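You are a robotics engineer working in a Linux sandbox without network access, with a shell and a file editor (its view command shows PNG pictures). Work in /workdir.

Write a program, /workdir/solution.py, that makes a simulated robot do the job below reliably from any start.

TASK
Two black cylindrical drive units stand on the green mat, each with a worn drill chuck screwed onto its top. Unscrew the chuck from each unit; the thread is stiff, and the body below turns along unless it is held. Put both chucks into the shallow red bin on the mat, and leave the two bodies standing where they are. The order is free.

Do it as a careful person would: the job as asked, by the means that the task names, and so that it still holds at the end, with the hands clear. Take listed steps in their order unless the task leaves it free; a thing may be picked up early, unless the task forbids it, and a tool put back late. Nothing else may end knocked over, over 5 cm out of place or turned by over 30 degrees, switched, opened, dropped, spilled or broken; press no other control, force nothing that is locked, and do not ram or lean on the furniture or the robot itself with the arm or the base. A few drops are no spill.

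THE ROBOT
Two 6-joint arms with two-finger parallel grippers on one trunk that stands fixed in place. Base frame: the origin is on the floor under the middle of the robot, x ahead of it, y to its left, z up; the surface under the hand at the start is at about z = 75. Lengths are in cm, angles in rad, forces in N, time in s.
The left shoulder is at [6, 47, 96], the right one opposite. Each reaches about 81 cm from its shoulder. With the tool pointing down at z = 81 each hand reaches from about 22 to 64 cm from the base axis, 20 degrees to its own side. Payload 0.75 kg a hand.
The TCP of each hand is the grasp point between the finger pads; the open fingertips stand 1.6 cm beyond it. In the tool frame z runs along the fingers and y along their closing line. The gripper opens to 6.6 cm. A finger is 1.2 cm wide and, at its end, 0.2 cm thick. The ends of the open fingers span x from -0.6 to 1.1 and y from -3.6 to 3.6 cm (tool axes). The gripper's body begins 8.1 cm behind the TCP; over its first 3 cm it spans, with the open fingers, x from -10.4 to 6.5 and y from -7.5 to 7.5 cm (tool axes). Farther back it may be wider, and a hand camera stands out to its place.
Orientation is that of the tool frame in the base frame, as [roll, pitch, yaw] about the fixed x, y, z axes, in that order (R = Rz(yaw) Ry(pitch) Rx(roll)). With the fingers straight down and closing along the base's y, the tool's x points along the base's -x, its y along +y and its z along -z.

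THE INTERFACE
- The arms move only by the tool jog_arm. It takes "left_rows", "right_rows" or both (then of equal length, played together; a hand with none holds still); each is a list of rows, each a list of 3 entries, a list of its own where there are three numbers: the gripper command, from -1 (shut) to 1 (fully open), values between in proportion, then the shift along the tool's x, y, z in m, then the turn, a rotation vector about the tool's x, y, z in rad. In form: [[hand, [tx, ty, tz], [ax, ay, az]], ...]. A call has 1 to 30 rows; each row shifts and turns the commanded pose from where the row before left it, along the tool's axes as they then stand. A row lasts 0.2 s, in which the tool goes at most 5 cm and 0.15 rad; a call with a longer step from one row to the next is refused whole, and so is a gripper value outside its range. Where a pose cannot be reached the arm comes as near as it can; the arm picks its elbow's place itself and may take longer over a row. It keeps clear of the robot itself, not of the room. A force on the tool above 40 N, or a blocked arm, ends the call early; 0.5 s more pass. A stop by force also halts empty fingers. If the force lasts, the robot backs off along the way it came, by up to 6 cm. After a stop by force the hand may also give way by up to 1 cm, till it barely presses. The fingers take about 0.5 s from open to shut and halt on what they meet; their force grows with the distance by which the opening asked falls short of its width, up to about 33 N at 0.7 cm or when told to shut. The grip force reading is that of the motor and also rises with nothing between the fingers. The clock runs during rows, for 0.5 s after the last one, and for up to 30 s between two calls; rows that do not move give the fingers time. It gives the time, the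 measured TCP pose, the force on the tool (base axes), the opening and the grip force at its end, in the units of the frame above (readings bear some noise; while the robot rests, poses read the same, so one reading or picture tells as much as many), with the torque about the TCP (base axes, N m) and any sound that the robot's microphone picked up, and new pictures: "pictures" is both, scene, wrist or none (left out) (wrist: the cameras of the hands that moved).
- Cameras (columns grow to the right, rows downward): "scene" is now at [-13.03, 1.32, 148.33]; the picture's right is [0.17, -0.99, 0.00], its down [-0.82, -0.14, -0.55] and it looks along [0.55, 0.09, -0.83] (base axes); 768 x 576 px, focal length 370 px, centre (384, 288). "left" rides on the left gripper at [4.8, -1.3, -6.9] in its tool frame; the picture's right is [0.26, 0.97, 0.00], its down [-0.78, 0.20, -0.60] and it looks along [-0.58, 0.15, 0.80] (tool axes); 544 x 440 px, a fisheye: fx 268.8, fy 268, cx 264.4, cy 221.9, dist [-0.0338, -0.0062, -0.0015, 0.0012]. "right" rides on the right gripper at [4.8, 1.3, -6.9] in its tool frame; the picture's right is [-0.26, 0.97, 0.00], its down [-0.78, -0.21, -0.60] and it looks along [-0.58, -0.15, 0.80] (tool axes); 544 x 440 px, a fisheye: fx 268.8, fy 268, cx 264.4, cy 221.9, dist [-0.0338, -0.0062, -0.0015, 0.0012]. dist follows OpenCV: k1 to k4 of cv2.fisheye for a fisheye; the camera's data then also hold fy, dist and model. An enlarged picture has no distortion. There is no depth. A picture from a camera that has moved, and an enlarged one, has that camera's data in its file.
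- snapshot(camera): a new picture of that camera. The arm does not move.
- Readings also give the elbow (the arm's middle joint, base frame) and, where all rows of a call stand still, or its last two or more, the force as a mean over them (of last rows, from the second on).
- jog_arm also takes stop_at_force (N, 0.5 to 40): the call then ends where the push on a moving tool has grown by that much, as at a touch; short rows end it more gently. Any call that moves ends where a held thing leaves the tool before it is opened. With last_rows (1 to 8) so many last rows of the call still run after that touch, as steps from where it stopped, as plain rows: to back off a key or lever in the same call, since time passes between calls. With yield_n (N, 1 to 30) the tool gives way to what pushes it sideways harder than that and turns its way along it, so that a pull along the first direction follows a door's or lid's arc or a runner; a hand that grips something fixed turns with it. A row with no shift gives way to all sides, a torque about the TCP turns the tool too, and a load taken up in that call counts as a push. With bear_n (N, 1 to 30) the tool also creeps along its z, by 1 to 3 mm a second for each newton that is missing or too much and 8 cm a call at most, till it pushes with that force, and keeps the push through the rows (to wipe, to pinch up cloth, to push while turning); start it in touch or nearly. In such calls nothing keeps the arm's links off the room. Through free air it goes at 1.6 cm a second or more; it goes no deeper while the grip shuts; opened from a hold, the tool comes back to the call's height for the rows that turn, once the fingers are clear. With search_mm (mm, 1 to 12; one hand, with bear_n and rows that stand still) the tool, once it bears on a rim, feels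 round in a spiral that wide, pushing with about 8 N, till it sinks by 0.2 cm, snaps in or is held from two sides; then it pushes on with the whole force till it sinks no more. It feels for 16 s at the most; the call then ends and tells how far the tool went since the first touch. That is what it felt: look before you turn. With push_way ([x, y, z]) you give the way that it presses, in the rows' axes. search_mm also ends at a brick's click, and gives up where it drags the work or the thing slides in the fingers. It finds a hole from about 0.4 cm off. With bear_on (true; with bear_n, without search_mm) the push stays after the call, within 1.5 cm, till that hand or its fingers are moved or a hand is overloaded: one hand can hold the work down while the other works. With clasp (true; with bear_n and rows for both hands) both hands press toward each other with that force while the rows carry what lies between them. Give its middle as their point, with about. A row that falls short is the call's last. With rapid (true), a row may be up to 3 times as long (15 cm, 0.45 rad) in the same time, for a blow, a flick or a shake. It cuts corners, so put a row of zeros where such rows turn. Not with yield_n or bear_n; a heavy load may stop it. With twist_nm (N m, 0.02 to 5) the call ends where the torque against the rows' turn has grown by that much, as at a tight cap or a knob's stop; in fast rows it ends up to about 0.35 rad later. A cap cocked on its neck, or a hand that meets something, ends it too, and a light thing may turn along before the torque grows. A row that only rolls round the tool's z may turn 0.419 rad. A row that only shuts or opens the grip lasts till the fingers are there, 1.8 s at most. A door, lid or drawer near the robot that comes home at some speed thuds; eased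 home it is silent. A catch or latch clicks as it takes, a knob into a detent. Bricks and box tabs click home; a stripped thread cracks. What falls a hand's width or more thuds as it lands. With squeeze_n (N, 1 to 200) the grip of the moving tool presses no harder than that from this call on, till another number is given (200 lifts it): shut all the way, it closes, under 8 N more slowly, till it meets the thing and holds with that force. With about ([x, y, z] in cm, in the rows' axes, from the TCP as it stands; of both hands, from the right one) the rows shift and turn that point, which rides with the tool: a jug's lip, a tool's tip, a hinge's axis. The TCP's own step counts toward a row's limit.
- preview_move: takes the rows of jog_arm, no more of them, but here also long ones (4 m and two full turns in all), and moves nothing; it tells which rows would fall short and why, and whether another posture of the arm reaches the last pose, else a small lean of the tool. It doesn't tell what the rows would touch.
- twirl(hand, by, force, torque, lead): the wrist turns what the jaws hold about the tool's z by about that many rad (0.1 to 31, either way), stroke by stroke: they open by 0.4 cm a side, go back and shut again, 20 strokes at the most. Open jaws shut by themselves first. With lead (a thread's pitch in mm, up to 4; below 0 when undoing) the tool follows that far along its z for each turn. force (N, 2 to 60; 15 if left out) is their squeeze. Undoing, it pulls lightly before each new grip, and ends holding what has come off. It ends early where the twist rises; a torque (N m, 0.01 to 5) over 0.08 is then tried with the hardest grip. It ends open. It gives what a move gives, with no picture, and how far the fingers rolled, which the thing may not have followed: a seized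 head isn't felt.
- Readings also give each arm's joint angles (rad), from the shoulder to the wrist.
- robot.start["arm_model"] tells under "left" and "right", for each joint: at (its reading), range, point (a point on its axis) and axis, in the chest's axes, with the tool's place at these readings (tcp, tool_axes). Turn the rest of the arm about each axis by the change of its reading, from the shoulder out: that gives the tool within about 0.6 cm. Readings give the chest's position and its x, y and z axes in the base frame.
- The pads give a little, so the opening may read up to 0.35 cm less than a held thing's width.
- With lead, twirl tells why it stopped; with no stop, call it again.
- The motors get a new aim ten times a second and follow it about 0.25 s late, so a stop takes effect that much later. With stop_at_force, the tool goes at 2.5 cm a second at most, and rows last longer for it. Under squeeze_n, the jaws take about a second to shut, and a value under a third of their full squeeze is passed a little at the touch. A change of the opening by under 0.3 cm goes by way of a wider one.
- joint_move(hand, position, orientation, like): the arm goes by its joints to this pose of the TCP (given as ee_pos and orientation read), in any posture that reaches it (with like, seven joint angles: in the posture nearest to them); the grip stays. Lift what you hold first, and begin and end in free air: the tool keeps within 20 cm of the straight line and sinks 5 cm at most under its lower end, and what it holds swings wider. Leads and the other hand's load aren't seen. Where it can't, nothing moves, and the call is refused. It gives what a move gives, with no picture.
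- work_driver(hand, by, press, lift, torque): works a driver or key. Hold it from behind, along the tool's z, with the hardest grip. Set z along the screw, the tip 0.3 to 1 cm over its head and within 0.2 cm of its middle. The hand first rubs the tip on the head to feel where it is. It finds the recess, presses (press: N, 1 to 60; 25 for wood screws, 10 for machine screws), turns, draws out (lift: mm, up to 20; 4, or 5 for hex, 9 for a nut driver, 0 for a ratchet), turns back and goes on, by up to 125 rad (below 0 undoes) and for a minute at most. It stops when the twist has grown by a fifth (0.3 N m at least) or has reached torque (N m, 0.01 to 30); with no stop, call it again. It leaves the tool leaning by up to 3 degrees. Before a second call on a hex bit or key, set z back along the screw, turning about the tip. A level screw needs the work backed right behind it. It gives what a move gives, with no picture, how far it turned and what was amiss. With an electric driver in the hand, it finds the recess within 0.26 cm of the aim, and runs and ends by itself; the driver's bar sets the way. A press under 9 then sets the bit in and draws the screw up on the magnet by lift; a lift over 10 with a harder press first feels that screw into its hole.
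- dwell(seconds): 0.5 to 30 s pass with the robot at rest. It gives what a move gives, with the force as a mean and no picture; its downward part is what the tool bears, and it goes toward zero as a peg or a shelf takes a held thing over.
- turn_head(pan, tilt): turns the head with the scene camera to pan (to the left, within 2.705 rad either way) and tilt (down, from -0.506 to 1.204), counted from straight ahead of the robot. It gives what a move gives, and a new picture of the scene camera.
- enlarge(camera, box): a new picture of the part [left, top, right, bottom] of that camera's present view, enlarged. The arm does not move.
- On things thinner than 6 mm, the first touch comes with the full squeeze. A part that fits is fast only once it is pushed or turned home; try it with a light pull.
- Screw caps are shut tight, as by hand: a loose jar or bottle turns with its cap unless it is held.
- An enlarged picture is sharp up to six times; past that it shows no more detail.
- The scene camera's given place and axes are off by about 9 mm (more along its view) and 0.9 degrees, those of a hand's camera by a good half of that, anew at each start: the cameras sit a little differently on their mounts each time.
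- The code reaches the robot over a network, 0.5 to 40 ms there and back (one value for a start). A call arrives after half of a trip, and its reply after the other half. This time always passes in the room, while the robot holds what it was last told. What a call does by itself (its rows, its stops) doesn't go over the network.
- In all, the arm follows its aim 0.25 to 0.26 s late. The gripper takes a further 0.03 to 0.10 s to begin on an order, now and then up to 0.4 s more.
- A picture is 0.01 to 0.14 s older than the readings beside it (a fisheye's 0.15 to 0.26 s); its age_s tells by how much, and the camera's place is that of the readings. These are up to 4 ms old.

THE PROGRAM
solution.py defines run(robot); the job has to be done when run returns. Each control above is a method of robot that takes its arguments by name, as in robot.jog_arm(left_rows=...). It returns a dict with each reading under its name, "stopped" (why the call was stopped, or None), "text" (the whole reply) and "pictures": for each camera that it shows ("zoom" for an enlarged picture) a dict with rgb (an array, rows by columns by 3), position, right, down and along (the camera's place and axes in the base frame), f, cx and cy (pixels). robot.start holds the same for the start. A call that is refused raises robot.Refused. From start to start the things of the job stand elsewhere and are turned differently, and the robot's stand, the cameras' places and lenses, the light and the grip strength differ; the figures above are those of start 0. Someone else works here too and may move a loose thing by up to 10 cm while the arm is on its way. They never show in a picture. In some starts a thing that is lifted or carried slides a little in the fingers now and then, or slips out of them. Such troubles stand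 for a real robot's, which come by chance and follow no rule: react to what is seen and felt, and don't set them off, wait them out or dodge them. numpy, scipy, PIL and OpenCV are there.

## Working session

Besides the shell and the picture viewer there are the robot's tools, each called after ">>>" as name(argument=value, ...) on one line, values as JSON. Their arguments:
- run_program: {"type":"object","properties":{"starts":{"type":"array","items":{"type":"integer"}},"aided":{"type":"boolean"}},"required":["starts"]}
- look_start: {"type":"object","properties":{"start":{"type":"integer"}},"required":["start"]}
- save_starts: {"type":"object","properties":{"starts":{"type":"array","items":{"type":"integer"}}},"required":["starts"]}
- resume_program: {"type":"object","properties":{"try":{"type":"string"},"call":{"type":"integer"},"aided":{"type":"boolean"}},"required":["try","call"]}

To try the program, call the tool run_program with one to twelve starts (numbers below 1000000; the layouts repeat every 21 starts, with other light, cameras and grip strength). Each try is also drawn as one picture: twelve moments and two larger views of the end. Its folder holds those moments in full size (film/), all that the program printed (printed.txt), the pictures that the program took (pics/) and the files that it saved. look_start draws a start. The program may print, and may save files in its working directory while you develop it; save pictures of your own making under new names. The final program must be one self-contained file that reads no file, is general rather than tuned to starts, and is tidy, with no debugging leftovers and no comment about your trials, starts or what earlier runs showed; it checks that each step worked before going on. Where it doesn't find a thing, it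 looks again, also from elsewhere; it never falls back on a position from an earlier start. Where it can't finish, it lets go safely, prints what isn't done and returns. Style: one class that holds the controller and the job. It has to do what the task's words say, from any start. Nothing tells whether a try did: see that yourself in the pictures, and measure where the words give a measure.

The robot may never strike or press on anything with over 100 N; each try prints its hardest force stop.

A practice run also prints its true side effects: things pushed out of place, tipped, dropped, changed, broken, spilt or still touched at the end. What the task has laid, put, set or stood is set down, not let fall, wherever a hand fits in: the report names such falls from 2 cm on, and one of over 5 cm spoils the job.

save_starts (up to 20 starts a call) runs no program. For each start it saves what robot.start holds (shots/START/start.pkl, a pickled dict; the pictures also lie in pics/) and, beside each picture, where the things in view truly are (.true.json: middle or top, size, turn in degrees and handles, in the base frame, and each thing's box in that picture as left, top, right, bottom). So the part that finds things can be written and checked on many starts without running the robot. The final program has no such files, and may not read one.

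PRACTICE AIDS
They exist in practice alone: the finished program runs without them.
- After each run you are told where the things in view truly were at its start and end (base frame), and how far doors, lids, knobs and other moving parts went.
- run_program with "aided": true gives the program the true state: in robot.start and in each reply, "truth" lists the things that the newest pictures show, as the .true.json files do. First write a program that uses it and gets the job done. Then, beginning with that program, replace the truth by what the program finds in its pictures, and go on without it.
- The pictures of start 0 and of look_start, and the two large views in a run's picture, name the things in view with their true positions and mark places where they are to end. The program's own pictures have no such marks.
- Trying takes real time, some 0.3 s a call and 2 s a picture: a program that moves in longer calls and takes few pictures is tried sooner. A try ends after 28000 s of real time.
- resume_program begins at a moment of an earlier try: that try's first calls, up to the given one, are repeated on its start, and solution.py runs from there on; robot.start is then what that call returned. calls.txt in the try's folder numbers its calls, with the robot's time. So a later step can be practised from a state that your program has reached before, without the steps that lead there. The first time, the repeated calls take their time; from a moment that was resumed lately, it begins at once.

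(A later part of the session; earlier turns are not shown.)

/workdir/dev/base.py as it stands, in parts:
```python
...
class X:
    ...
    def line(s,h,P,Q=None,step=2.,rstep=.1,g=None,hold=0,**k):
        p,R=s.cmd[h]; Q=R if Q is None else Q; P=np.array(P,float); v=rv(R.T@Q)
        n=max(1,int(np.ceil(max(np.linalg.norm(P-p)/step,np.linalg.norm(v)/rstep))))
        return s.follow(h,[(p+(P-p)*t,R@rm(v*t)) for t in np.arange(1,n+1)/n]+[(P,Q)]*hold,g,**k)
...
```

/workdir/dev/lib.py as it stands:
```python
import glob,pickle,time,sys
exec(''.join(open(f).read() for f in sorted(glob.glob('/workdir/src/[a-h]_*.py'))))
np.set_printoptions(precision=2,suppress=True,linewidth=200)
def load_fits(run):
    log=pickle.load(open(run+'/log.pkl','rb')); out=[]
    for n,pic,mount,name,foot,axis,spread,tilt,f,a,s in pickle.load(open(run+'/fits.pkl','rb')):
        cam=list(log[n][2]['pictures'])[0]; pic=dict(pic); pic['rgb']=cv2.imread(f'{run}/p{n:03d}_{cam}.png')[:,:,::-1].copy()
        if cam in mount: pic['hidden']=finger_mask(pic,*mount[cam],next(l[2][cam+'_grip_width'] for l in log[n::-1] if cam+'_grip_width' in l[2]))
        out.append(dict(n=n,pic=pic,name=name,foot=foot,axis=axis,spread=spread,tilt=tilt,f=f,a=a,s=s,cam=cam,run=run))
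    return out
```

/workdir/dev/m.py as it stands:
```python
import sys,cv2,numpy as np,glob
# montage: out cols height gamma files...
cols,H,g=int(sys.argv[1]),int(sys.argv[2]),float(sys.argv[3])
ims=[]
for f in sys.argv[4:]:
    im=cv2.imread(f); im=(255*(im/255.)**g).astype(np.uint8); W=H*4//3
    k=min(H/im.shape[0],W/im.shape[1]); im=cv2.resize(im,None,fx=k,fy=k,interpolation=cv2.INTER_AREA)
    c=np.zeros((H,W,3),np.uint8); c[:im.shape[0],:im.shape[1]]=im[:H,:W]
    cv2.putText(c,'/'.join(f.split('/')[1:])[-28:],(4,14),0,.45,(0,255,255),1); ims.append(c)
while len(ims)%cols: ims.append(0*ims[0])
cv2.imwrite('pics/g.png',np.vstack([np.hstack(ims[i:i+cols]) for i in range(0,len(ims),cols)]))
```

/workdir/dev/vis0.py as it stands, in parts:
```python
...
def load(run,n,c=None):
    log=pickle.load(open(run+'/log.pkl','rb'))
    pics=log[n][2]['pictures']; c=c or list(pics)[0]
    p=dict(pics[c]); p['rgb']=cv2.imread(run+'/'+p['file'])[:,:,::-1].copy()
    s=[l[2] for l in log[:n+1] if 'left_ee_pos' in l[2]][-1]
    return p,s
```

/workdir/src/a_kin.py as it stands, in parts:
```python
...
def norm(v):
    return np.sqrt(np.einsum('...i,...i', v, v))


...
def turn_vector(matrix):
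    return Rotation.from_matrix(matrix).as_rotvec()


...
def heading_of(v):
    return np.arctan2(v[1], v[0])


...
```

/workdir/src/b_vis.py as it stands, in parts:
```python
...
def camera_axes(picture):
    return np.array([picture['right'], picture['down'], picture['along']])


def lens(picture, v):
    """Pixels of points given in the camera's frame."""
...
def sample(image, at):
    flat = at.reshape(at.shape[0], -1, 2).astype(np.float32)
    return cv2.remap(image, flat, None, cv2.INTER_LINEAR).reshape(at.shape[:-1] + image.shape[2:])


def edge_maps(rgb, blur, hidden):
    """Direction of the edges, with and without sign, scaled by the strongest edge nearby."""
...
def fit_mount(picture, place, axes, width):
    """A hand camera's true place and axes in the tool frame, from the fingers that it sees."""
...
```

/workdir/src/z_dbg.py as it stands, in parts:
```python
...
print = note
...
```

View /workdir/pics/g.png

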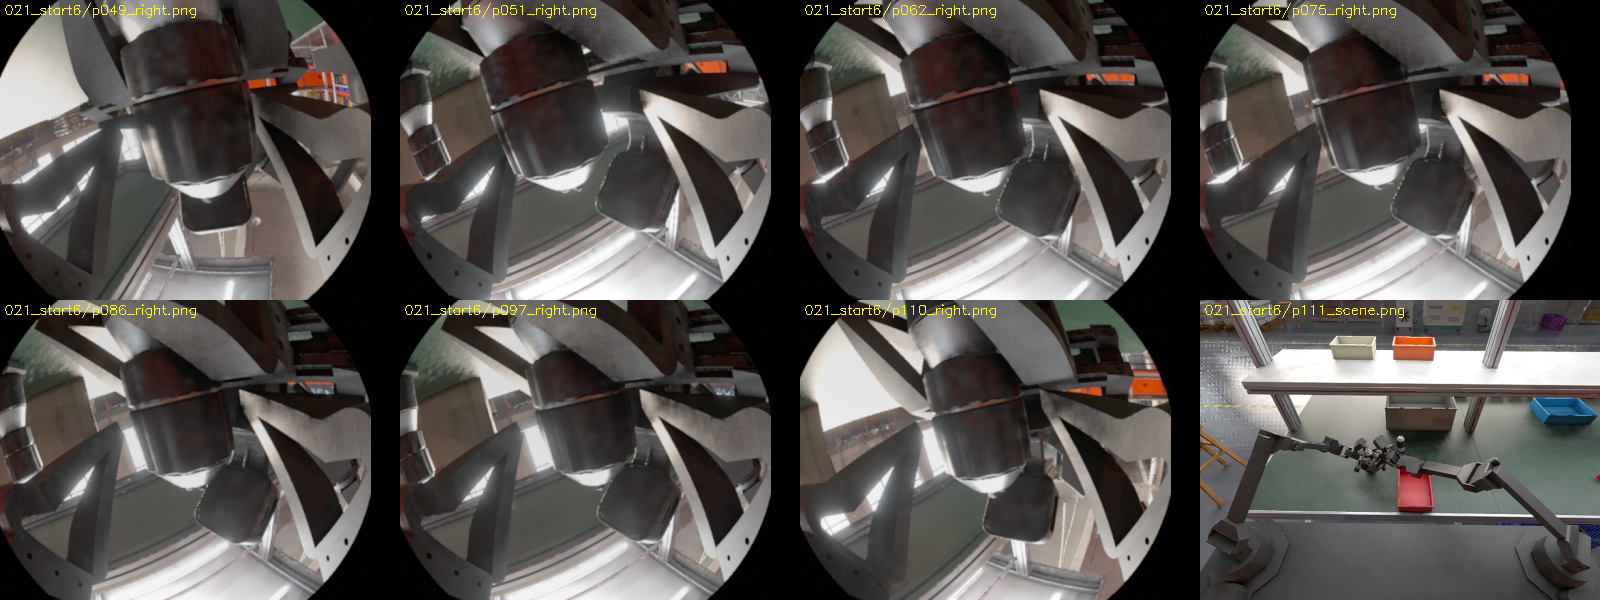

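```bash
cd /workdir; python3 - <<'E'
import cv2,numpy as np
ims=[]
for f in ['p049_right','p051_right','p097_right','p110_right']:
    im=cv2.imread(f'runs/021_start6/{f}.png'); im=(255*(im/255.)**.55).astype(np.uint8)
    ims.append(cv2.resize(im[20:300,220:540],None,fx=2.3,fy=2.3,interpolation=cv2.INTER_CUBIC))
cv2.imwrite('pics/g.png',np.vstack([np.hstack(ims[:2]),np.hstack(ims[2:])]))
E
ls runs/021_start6/film | head -20
```

```text
00_0s.png
01_57s.png
02_99s.png
03_173s.png
04_249s.png
05_349s.png
06_485s.png
07_668s.png
08_783s.png
09_965s.png
10_1078s.png
11_1161s.png
```

View /workdir/pics/g.png

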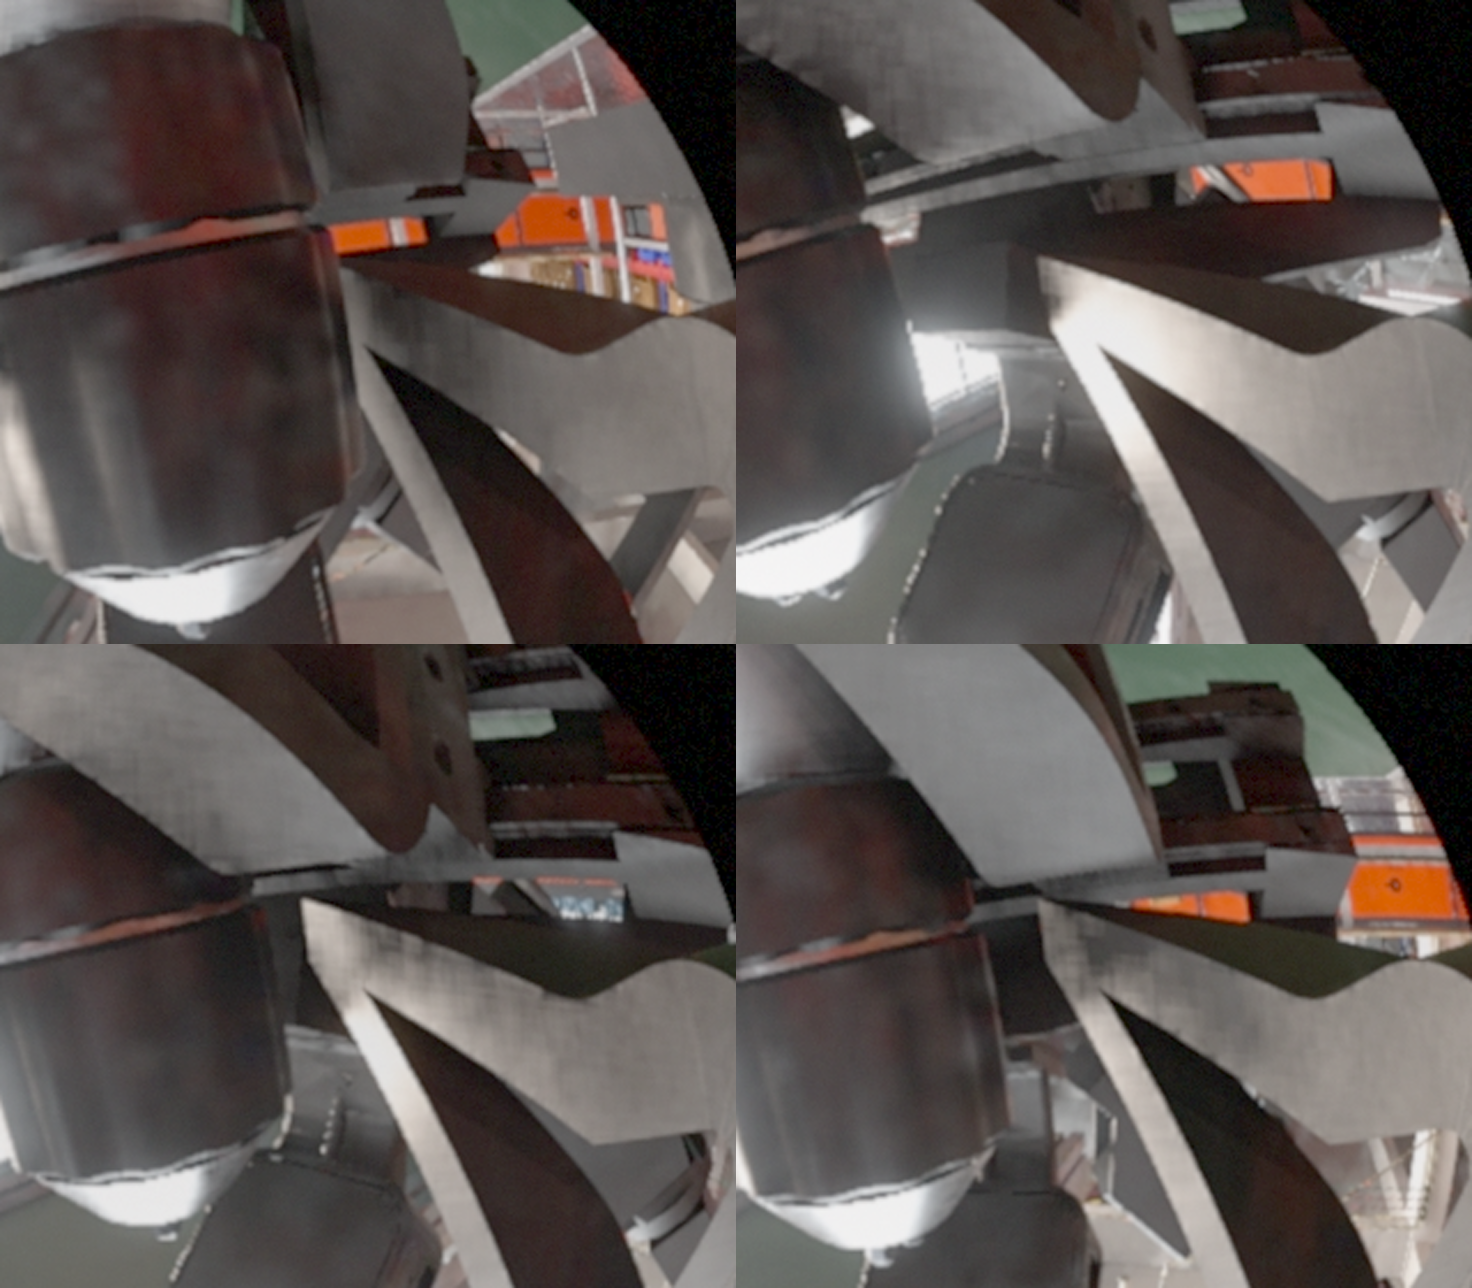

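```bash
cd /workdir; cat > dev/t_apart.py <<'E'
exec(open('dev/lib.py').read())
import re
for run in sys.argv[1:]:
    log=pickle.load(open(run+'/log.pkl','rb')); L=open(run+'/log.txt').read().split('\n')
    marks=[(l.split()[0],int(l.split()[1]),l.split()[2:]) for l in L if re.match('UNSCREW|DELIVER|TROUBLE|REACH',l)]
    for i,m in enumerate(marks):
        if m[0]!='UNSCREW' or i+2>=len(marks) or marks[i+2][0]!='REACH': continue
        H,T=marks[i+1][2][0],marks[i+2][2][0]; a=marks[i+2][1]; b=marks[i+3][1] if i+3<len(marks) else len(log)
        rs=[(n,)+log[n] for n in range(a,b) if 'left_ee_pos' in log[n][2]]
        hd=lambda r,s: np.degrees(heading_of(Rotation.from_euler('xyz',r[s+'_orientation']).as_matrix()[:,2]))
        opened=[];closed=[];hs=[];ws=[];extra=0
        for (n0,_,_,r0),(n,name,args,r) in zip(rs,rs[1:]):
            if name!='jog_arm' or T+'_rows' not in args: continue
            d=norm(np.array(r[H+'_ee_pos'])-r0[H+'_ee_pos'])
            if len(args[T+'_rows'])==12:
                hs.append(hd(r,T)); (opened if r[T+'_grip_width']>6 else closed).append(d)
                if r[T+'_grip_width']<6: ws.append(r[T+'_grip_width'])
            elif r[T+'_grip_width']>6 and len(args[T+'_rows'])>1 and hs: extra+=1
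        if not closed: continue
        h=hd(rs[0][3],H); ap=np.abs(np.array(hs)-h)
        print(run[5:],H[0],'hold %4.0f apart %3.0f..%3.0f n %2d open max %.2f mean %.2f closed max %.2f drift %.1f'%(h,ap.min(),ap.max(),len(closed),max(opened),np.mean(opened),max(closed),norm(np.array(rs[-1][3][H+'_ee_pos'])-rs[0][3][H+'_ee_pos'])),'wH %.2f..%.2f'%(rs[0][3][H+'_grip_width'],rs[-1][3][H+'_grip_width']),'wT %.2f..%.2f'%(min(ws),max(ws)),'gotos',extra,marks[i+3][0] if i+3<len(marks) else '')
E
python3 dev/t_apart.py runs/021_start*
```

```text
021_start0 r hold   99 apart 134..181 n 10 open max 0.02 mean 0.01 closed max 0.22 drift 0.5 wH 4.47..4.45 wT 3.78..3.86 gotos 17 DELIVER
021_start0 r hold   84 apart 125..166 n 11 open max 0.04 mean 0.02 closed max 0.13 drift 0.2 wH 4.30..4.29 wT 3.74..3.88 gotos 13 DELIVER
021_start1 r hold  108 apart 148..194 n 11 open max 0.05 mean 0.02 closed max 0.39 drift 0.4 wH 4.13..4.00 wT 3.64..3.76 gotos 14 DELIVER
021_start1 l hold  -92 apart 132..179 n 10 open max 0.02 mean 0.01 closed max 0.11 drift 0.6 wH 4.02..3.96 wT 3.77..3.86 gotos 15 DELIVER
021_start10 r hold   96 apart 150..176 n 19 open max 0.04 mean 0.01 closed max 0.23 drift 0.1 wH 4.05..3.94 wT 3.77..3.95 gotos 33 DELIVER
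021_start10 l hold  -94 apart 153..170 n 22 open max 0.09 mean 0.01 closed max 0.16 drift 2.3 wH 4.26..4.18 wT 3.64..3.77 gotos 44 TROUBLE
021_start10 r hold   71 apart 120..146 n  8 open max 0.03 mean 0.01 closed max 0.15 drift 0.4 wH 4.10..4.05 wT 3.82..3.95 gotos 14 DELIVER
021_start11 r hold  105 apart 136..182 n 10 open max 0.05 mean 0.02 closed max 0.26 drift 0.1 wH 4.03..3.95 wT 3.77..3.87 gotos 20 DELIVER
021_start11 r hold   71 apart 121..147 n 18 open max 0.05 mean 0.01 closed max 0.15 drift 0.1 wH 3.99..3.97 wT 3.73..3.94 gotos 30 DELIVER
021_start16 r hold  105 apart 133..180 n 11 open max 0.06 mean 0.02 closed max 0.17 drift 0.3 wH 4.31..4.18 wT 3.29..3.47 gotos 20 DELIVER
021_start16 r hold   80 apart 130..161 n 15 open max 0.05 mean 0.01 closed max 0.15 drift 0.1 wH 4.32..4.18 wT 3.33..3.45 gotos 23 DELIVER
021_start2 r hold  106 apart 136..181 n 10 open max 0.18 mean 0.03 closed max 0.24 drift 0.2 wH 4.21..4.16 wT 3.35..3.45 gotos 22 DELIVER
021_start2 r hold  106 apart 135..180 n 10 open max 0.06 mean 0.01 closed max 0.17 drift 0.1 wH 4.32..4.17 wT 3.35..3.45 gotos 12 DELIVER
021_start3 r hold   65 apart 125..151 n 19 open max 0.03 mean 0.01 closed max 0.18 drift 0.4 wH 4.03..3.92 wT 3.75..4.04 gotos 27 DELIVER
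021_start3 r hold   85 apart 130..176 n 10 open max 0.03 mean 0.01 closed max 0.19 drift 0.5 wH 4.06..3.97 wT 3.71..3.94 gotos 27 DELIVER
021_start4 r hold   74 apart 125..128 n  5 open max 0.01 mean 0.01 closed max 0.41 drift 0.2 wH 4.29..4.24 wT 3.38..3.43 gotos 12 TROUBLE
021_start4 r hold   84 apart 129..175 n  5 open max 0.04 mean 0.02 closed max 0.36 drift 0.1 wH 4.23..4.18 wT 3.37..3.46 gotos 4 DELIVER
021_start4 r hold   89 apart 133..179 n 10 open max 0.10 mean 0.04 closed max 0.21 drift 0.4 wH 4.30..4.11 wT 3.63..3.73 gotos 11 DELIVER
021_start6 l hold  -99 apart 129..174 n  5 open max 1.15 mean 0.50 closed max 0.54 drift 4.5 wH 3.83..3.51 wT 3.75..4.13 gotos 22 TROUBLE
021_start6 l hold -105 apart 134..180 n  7 open max 2.14 mean 0.58 closed max 0.47 drift 4.6 wH 3.80..3.52 wT 3.75..4.10 gotos 33 DELIVER
021_start6 r hold   60 apart 114..130 n 26 open max 0.09 mean 0.01 closed max 0.12 drift 0.2 wH 4.06..3.93 wT 3.33..3.46 gotos 39 DELIVER
021_start7 l hold  -61 apart 126..163 n 14 open max 0.03 mean 0.01 closed max 0.19 drift 0.2 wH 4.33..4.16 wT 3.62..3.71 gotos 16 DELIVER
021_start7 l hold  -67 apart 121..138 n 36 open max 0.08 mean 0.02 closed max 0.25 drift 0.5 wH 4.18..4.13 wT 3.59..3.74 gotos 52 DELIVER
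021_start8 r hold   70 apart 125..156 n 15 open max 0.06 mean 0.01 closed max 0.24 drift 0.3 wH 4.16..4.03 wT 3.74..3.90 gotos 15 DELIVER
021_start8 r hold   70 apart 124..151 n 18 open max 0.05 mean 0.01 closed max 0.24 drift 0.8 wH 4.10..3.98 wT 3.76..3.92 gotos 25 DELIVER
021_start9 r hold   87 apart 131..177 n 10 open max 0.05 mean 0.01 closed max 0.14 drift 0.4 wH 4.19..4.18 wT 3.75..3.90 gotos 19 DELIVER
021_start9 r hold   92 apart 126..172 n 10 open max 0.02 mean 0.01 closed max 0.21 drift 0.1 wH 4.28..4.18 wT 3.78..3.89 gotos 19 DELIVER
```

```bash
cd /workdir; python3 - <<'E'
import pickle,glob,numpy as np
for s in (0,1,2,4,6,7,16):
    log=pickle.load(open(f'runs/021_start{s}/log.pkl','rb'))
    print(s,[(t['name'][0],t['size']) for t in log[0][2]['truth'] if t['name'] in('drive unit','keyless chuck')])
    f=pickle.load(open(f'runs/021_start{s}/fits.pkl','rb'))[-1][2]
    print('   ',{h:(m[0].round(2).tolist(),round(m[2],2)) for h,m in f.items()})
E
grep -E "closed|REACH|UNSC" runs/021_start4/log.txt | awk '{printf "%s %s %s %s| ", $1,$2,$3,$5}' | fold -w 200; python3 dev/m.py 4 300 .6 runs/021_start6/p037_left.png runs/021_start6/p160_left.png runs/021_start6/p287_right.png runs/021_start6/p302_left.png runs/021_start6/p304_left.png runs/021_start6/p051_right.png runs/021_start6/p181_right.png runs/021_start6/p179_right.png
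```

```text
0 [('d', [4.6, 4.6, 7.2]), ('k', [4.2, 4.1, 6.3]), ('d', [4.6, 4.6, 7.2]), ('k', [4.2, 4.1, 6.3])]
    {'right': ([4.86, 0.95, -6.67], np.float64(0.65)), 'left': ([5.18, -1.67, -7.53], np.float64(0.62))}
1 [('d', [4.6, 4.6, 7.2]), ('k', [4.2, 4.1, 6.3]), ('d', [4.6, 4.6, 7.2]), ('k', [4.2, 4.1, 6.3])]
    {'right': ([4.58, 1.08, -7.05], np.float64(0.66)), 'left': ([4.98, -1.04, -6.64], np.float64(0.55))}
2 [('d', [4.6, 4.6, 7.2]), ('k', [4.2, 4.1, 6.3]), ('d', [4.6, 4.6, 7.2]), ('k', [4.2, 4.1, 6.3])]
    {'right': ([4.7, 1.51, -6.65], np.float64(0.57)), 'left': ([5.08, -0.94, -5.42], np.float64(0.55))}
4 [('d', [4.6, 4.6, 7.2]), ('k', [4.2, 4.1, 6.3]), ('d', [4.6, 4.6, 7.2]), ('k', [4.2, 4.1, 6.3])]
    {'right': ([4.12, 1.1, -6.27], np.float64(0.55)), 'left': ([5.15, -1.2, -6.2], np.float64(0.56))}
6 [('d', [4.6, 4.6, 7.2]), ('k', [4.2, 4.1, 6.3]), ('d', [4.6, 4.6, 7.2]), ('k', [4.2, 4.1, 6.3])]
    {'left': ([4.22, -1.92, -5.58], np.float64(0.56)), 'right': ([3.8, 0.7, -5.9], np.float64(0.56))}
7 [('d', [4.6, 4.6, 7.2]), ('k', [4.2, 4.1, 6.3]), ('d', [4.6, 4.6, 7.2]), ('k', [4.2, 4.1, 6.3])]
    {'left': ([4.36, -1.65, -6.27], np.float64(0.56)), 'right': ([4.72, 1.14, -6.87], np.float64(0.64))}
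16 [('d', [4.6, 4.6, 7.2]), ('k', [4.2, 4.1, 6.3]), ('d', [4.6, 4.6, 7.2]), ('k', [4.2, 4.1, 6.3])]
    {'right': ([5.44, 0.96, -6.87], np.float64(0.68)), 'left': ([4.43, -1.34, -5.46], np.float64(0.58))}
UNSCREW 6  | REACH 6 right 75| closed right 4.29 | REACH 18 left -100| closed left 3.41 | closed left 3.44 | closed right 4.23 | closed left 3.43 | closed left 3.45 | closed left 3.45 | closed right 4
.24 | UNSCREW 92  | REACH 92 right 85| closed right 4.23 | REACH 102 left -90| closed left 3.37 | closed left 3.39 | closed right 4.25 | closed left 3.4 | closed left 3.4 | closed left 3.49 | REACH 18
1 left -70| closed left 3.63 | UNSCREW 212  | REACH 212 right 90| closed right 4.3 | REACH 224 left -90| closed left 3.72 | closed left 3.68 | closed right 4.25 | closed left 3.7 | closed left 3.71 | 
closed left 3.75 | closed right 4.19 | closed left 3.66 | closed left 3.75 | closed left 3.72 | closed right 4.12 | closed left 3.63 | closed left 3.73 | REACH 344 left -30| REACH 361 left -80| closed
 left 4.2 | REACH 388 left -10| closed left 4.34 | REACH 419 left 30| closed left 4.1 | REACH 442 left -20| closed left 4.13 | REACH 468 left 10| closed left 4.17 | 
```

View /workdir/pics/g.png

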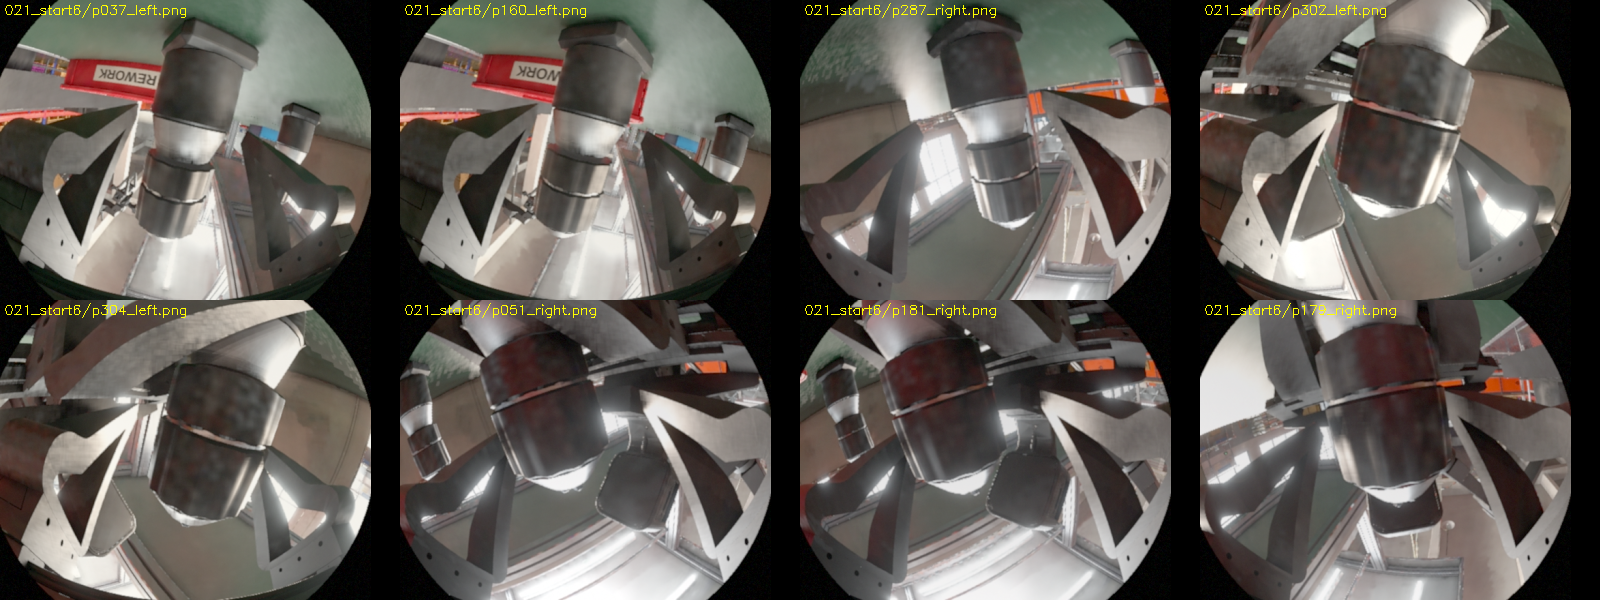

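```bash
cd /workdir; cat > dev/t_mount.py <<'E'
exec(open('dev/lib.py').read())
def pics(run,hand):
    log=pickle.load(open(run+'/log.pkl','rb')); st=None
    for n,(name,args,r) in enumerate(log):
        if 'left_ee_pos' in r: st=r
        if hand in r['pictures'] and st[hand+'_grip_width']>6.4:
            pic=dict(r['pictures'][hand]); pic['rgb']=cv2.imread(f'{run}/'+pic['file'])[:,:,::-1].copy()
            p=np.array(st[hand+'_ee_pos']); R=Rotation.from_euler('xyz',st[hand+'_orientation']).as_matrix()
            yield n,pic,R.T@(pic['position']-p),camera_axes(pic)@R,st[hand+'_grip_width']
def draw(pic,place,axes,width,im=None):
    im=(255*(pic['rgb'][:,:,::-1]/255.)**.6).astype(np.uint8).copy() if im is None else im
    im=cv2.resize(im,None,fx=1.5,fy=1.5,interpolation=cv2.INTER_CUBIC)
    for side in (1,-1):
        for p,q,n in (((1.56,1.72,-1.9),(.86,.235,1.6),14),((.86,-.05,1.6),(-.08,-.05,1.6),8),((-.08,-.05,1.6),(-1.87,.435,-3.4),16)):
            p,q=(np.add(v,[0,width/2,0])*[1,side,1] for v in (p,q))
            for u in lens(pic,(np.linspace(p,q,n)-place)@axes.T): cv2.circle(im,tuple(((u+.5)*1.5).astype(int)),1,(0,255,255),-1)
    return im
if __name__=='__main__':
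  ims=[]
  for s,hand in ((6,'left'),(6,'right'),(2,'left'),(4,'left'),(16,'left'),(16,'right')):
    run=f'runs/021_start{s}'; used=pickle.load(open(run+'/fits.pkl','rb'))[-1][2][hand]
    for k,(n,pic,place,axes,w) in enumerate(pics(run,hand)):
        if k==0: print(s,hand,'f',round(pic['f']),round(pic['fy']),pic['cx'],pic['cy'],'given',place,'used',used[0],'%.2f'%used[2])
        if k<8:
            a,b,sc=fit_mount(pic,place,axes,w); print('   ',n,a,'%.2f'%sc,np.degrees(turn_vector(axes.T@b)).round(1))
        if k==1: ims.append(draw(pic,used[0],used[1],w)[120:620,:800])
  cv2.imwrite('pics/g.png',np.vstack([np.hstack(ims[i:i+2]) for i in (0,2,4)]))
E
python3 dev/t_mount.py
```

```text
6 left f 269 268 264.4 221.9 given [ 4.8  -1.28 -6.88] used [ 4.22 -1.92 -5.58] 0.56
    0 [ 4.93 -1.95 -7.55] 0.65 [-0.1 -0.1 -0.1]
    9 [ 4.21 -1.95 -5.58] 0.50 [ 0.  -0.3  0.6]
    11 [ 4.22 -1.92 -5.58] 0.56 [ 0.  -0.2  0.5]
    13 [ 4.74 -1.64 -6.9 ] 0.56 [ 0.3 -0.1 -0.9]
    32 [ 4.73 -1.66 -6.95] 0.45 [ 0.3 -0.1 -0.8]
    35 [ 4.75 -1.6  -6.92] 0.56 [ 0.1 -0.1 -0.9]
    37 [ 4.75 -1.62 -6.91] 0.62 [ 0.1 -0.1 -0.8]
    131 [ 4.92 -1.94 -7.53] 0.54 [-0.1 -0.1 -0.1]
6 right f 269 268 264.4 221.9 given [ 4.78  1.23 -6.99] used [ 3.8  0.7 -5.9] 0.56
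    0 [ 3.81  0.71 -5.9 ] 0.62 [-0.  -0.   0.3]
    43 [ 3.8  0.7 -5.9] 0.56 [-0.1 -0.1  0.2]
    45 [ 3.81  0.69 -5.88] 0.59 [-0.   0.   0.3]
    47 [ 3.81  0.69 -5.88] 0.57 [-0.  -0.   0.3]
    49 [ 3.82  0.69 -5.85] 0.48 [-0.  -0.   0.3]
    51 [ 3.8   0.7  -5.86] 0.28 [0.1 0.1 0.2]
    62 [ 3.8   0.74 -5.92] 0.31 [ 0.2  0.1 -0.2]
    75 [ 3.78  0.73 -5.83] 0.34 [ 0.2  0.1 -0.1]
2 left f 269 268 264.4 221.9 given [ 4.83 -1.21 -6.93] used [ 5.08 -0.94 -5.42] 0.55
    0 [ 5.1  -0.95 -5.46] 0.51 [-0.  -0.4  0.5]
    46 [ 5.84 -0.93 -7.3 ] 0.48 [-0.1 -0.3  0.1]
    48 [ 5.1  -0.91 -5.5 ] 0.49 [ 0.  -0.4  0.3]
    50 [ 5.1  -0.92 -5.47] 0.54 [-0.1 -0.4  0.5]
    55 [ 5.09 -0.93 -5.46] 0.48 [-0.  -0.4  0.4]
    57 [ 5.1  -0.94 -5.43] 0.43 [-0.1 -0.2  0.5]
    59 [ 5.1  -0.92 -5.46] 0.50 [-0.  -0.4  0.4]
    68 [ 5.08 -0.94 -5.42] 0.55 [-0.1 -0.4  0.5]
4 left f 269 268 264.4 221.9 given [ 4.81 -1.24 -6.91] used [ 5.15 -1.2  -6.2 ] 0.56
    0 [ 5.17 -1.21 -6.24] 0.52 [ 0.4 -0.3 -1.1]
    21 [ 5.17 -1.19 -6.24] 0.45 [ 0.4 -0.3 -1.1]
    24 [ 5.16 -1.2  -6.23] 0.45 [ 0.3 -0.1 -1. ]
    26 [ 5.16 -1.19 -6.25] 0.45 [ 0.3 -0.3 -1. ]
    30 [ 5.18 -1.2  -6.23] 0.44 [ 0.4 -0.2 -1. ]
    32 [ 4.63 -1.54 -5.03] 0.46 [-0.1 -0.4  0.7]
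    34 [ 5.11 -1.32 -6.46] 0.41 [-0.1 -0.1  0.3]
    43 [ 5.11 -1.21 -6.05] 0.27 [ 0.1 -0.2 -0.7]
16 left f 269 268 264.4 221.9 given [ 4.77 -1.27 -6.91] used [ 4.43 -1.34 -5.46] 0.58
    0 [ 5.1  -1.35 -7.36] 0.77 [ 0.2 -0.1 -0.2]
    48 [ 4.44 -1.31 -5.48] 0.53 [ 0.2 -0.1  0.1]
    50 [ 4.43 -1.34 -5.46] 0.58 [ 0.1 -0.1  0.2]
    53 [ 4.43 -1.33 -5.45] 0.56 [ 0.2 -0.1  0.2]
    56 [ 4.43 -1.33 -5.45] 0.49 [ 0.1 -0.1  0.1]
    58 [ 4.42 -1.34 -5.41] 0.38 [0.1 0.  0.2]
    60 [ 4.43 -1.33 -5.44] 0.56 [ 0.1 -0.1  0.1]
    68 [ 4.43 -1.33 -5.44] 0.57 [ 0.2 -0.   0.1]
16 right f 269 268 264.4 221.9 given [ 4.75  1.27 -6.94] used [ 5.44  0.96 -6.87] 0.68
    0 [ 5.41  0.95 -6.85] 0.76 [-0.1 -0.3  0.1]
    9 [ 5.17  0.56 -6.07] 0.43 [-0.6 -0.1  1.4]
    11 [ 5.15  0.57 -6.04] 0.37 [-0.5 -0.1  1.3]
    13 [ 5.15  0.57 -6.05] 0.40 [-0.4 -0.1  1.2]
    38 [ 5.44  0.96 -6.87] 0.68 [-0.1 -0.3  0.2]
    40 [ 5.18  0.57 -6.06] 0.39 [-0.5 -0.1  1.3]
    42 [ 5.18  0.57 -6.07] 0.37 [-0.5 -0.1  1.3]
    180 [ 5.17  0.58 -6.06] 0.44 [-0.5 -0.1  1.1]
```

View /workdir/pics/g.png

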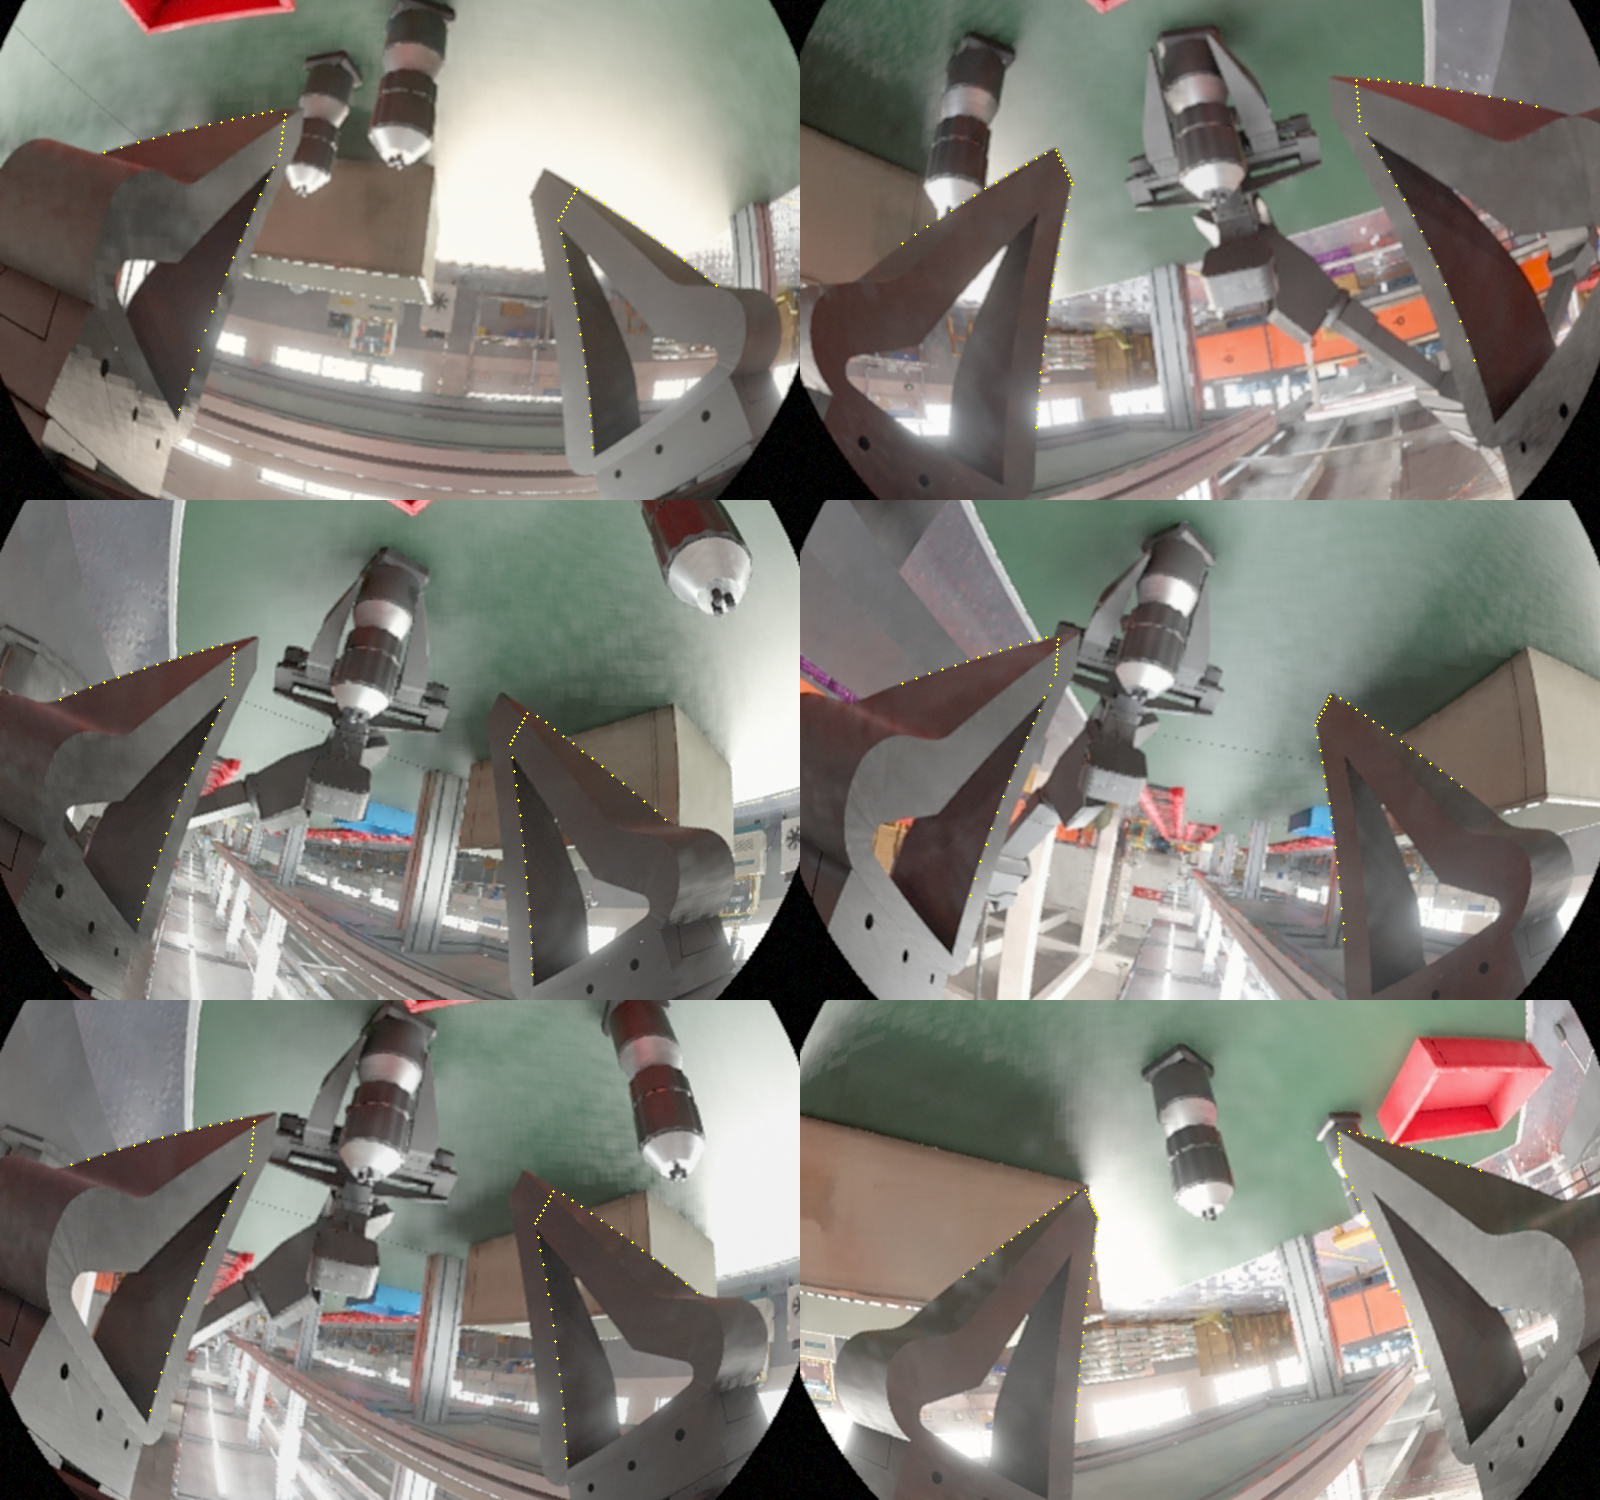

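```bash
cd /workdir; cat > dev/t_mount2.py <<'E'
__name__='x'; exec(open('dev/t_mount.py').read())
ims=[]
for s,hand in ((16,'left'),(16,'right')):
    P=list(pics(f'runs/021_start{s}',hand)); n,pic,place,axes,w=P[0]; a,b,sc=fit_mount(pic,place,axes,w)
    sel=[];last=None
    for n,p,_,_,ww in P:
        if last is None or norm(np.array(p['position'])-last)>5: sel.append(p); last=np.array(p['position'])
    m=np.mean([edge_maps(p['rgb'],1,np.zeros((440,544),bool))[...,:2] for p in sel],0); e=norm(m)
    print(len(sel),a,sc)
    # unwrap on the pad plane
    for side in (1,-1):
        X,Z=np.meshgrid(np.arange(-4,4,.02),np.arange(2.4,-7,-.02))
        Y=side*(3.3-.05+(1.6-Z)*.097)
        u=lens(pic,(np.dstack([X,Y,Z])-a)@b.T)
        im=(sample(e,u)*330).clip(0,255).astype(np.uint8); im=cv2.cvtColor(im,cv2.COLOR_GRAY2BGR)
        for x in range(-4,4): cv2.line(im,(int((x+4)*50),0),(int((x+4)*50),6),(0,255,255)); cv2.putText(im,str(x),(int((x+4)*50)+2,18),0,.4,(0,255,255))
        for z in range(2,-7,-1): cv2.line(im,(0,int((2.4-z)*50)),(6,int((2.4-z)*50)),(0,255,255)); cv2.putText(im,str(z),(8,int((2.4-z)*50)+4),0,.4,(0,255,255))
        ims.append(im)
    ims.append(cv2.resize(cv2.cvtColor((e*330).clip(0,255).astype(np.uint8),cv2.COLOR_GRAY2BGR),(581,470)))
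cv2.imwrite('pics/g.png',np.vstack([np.hstack(ims[:3]),np.hstack(ims[3:])]))
E
python3 dev/t_mount2.py
```

```text
12 [ 5.1  -1.35 -7.36] 0.7674531321264766
15 [ 5.41  0.95 -6.85] 0.7560508068020643
```

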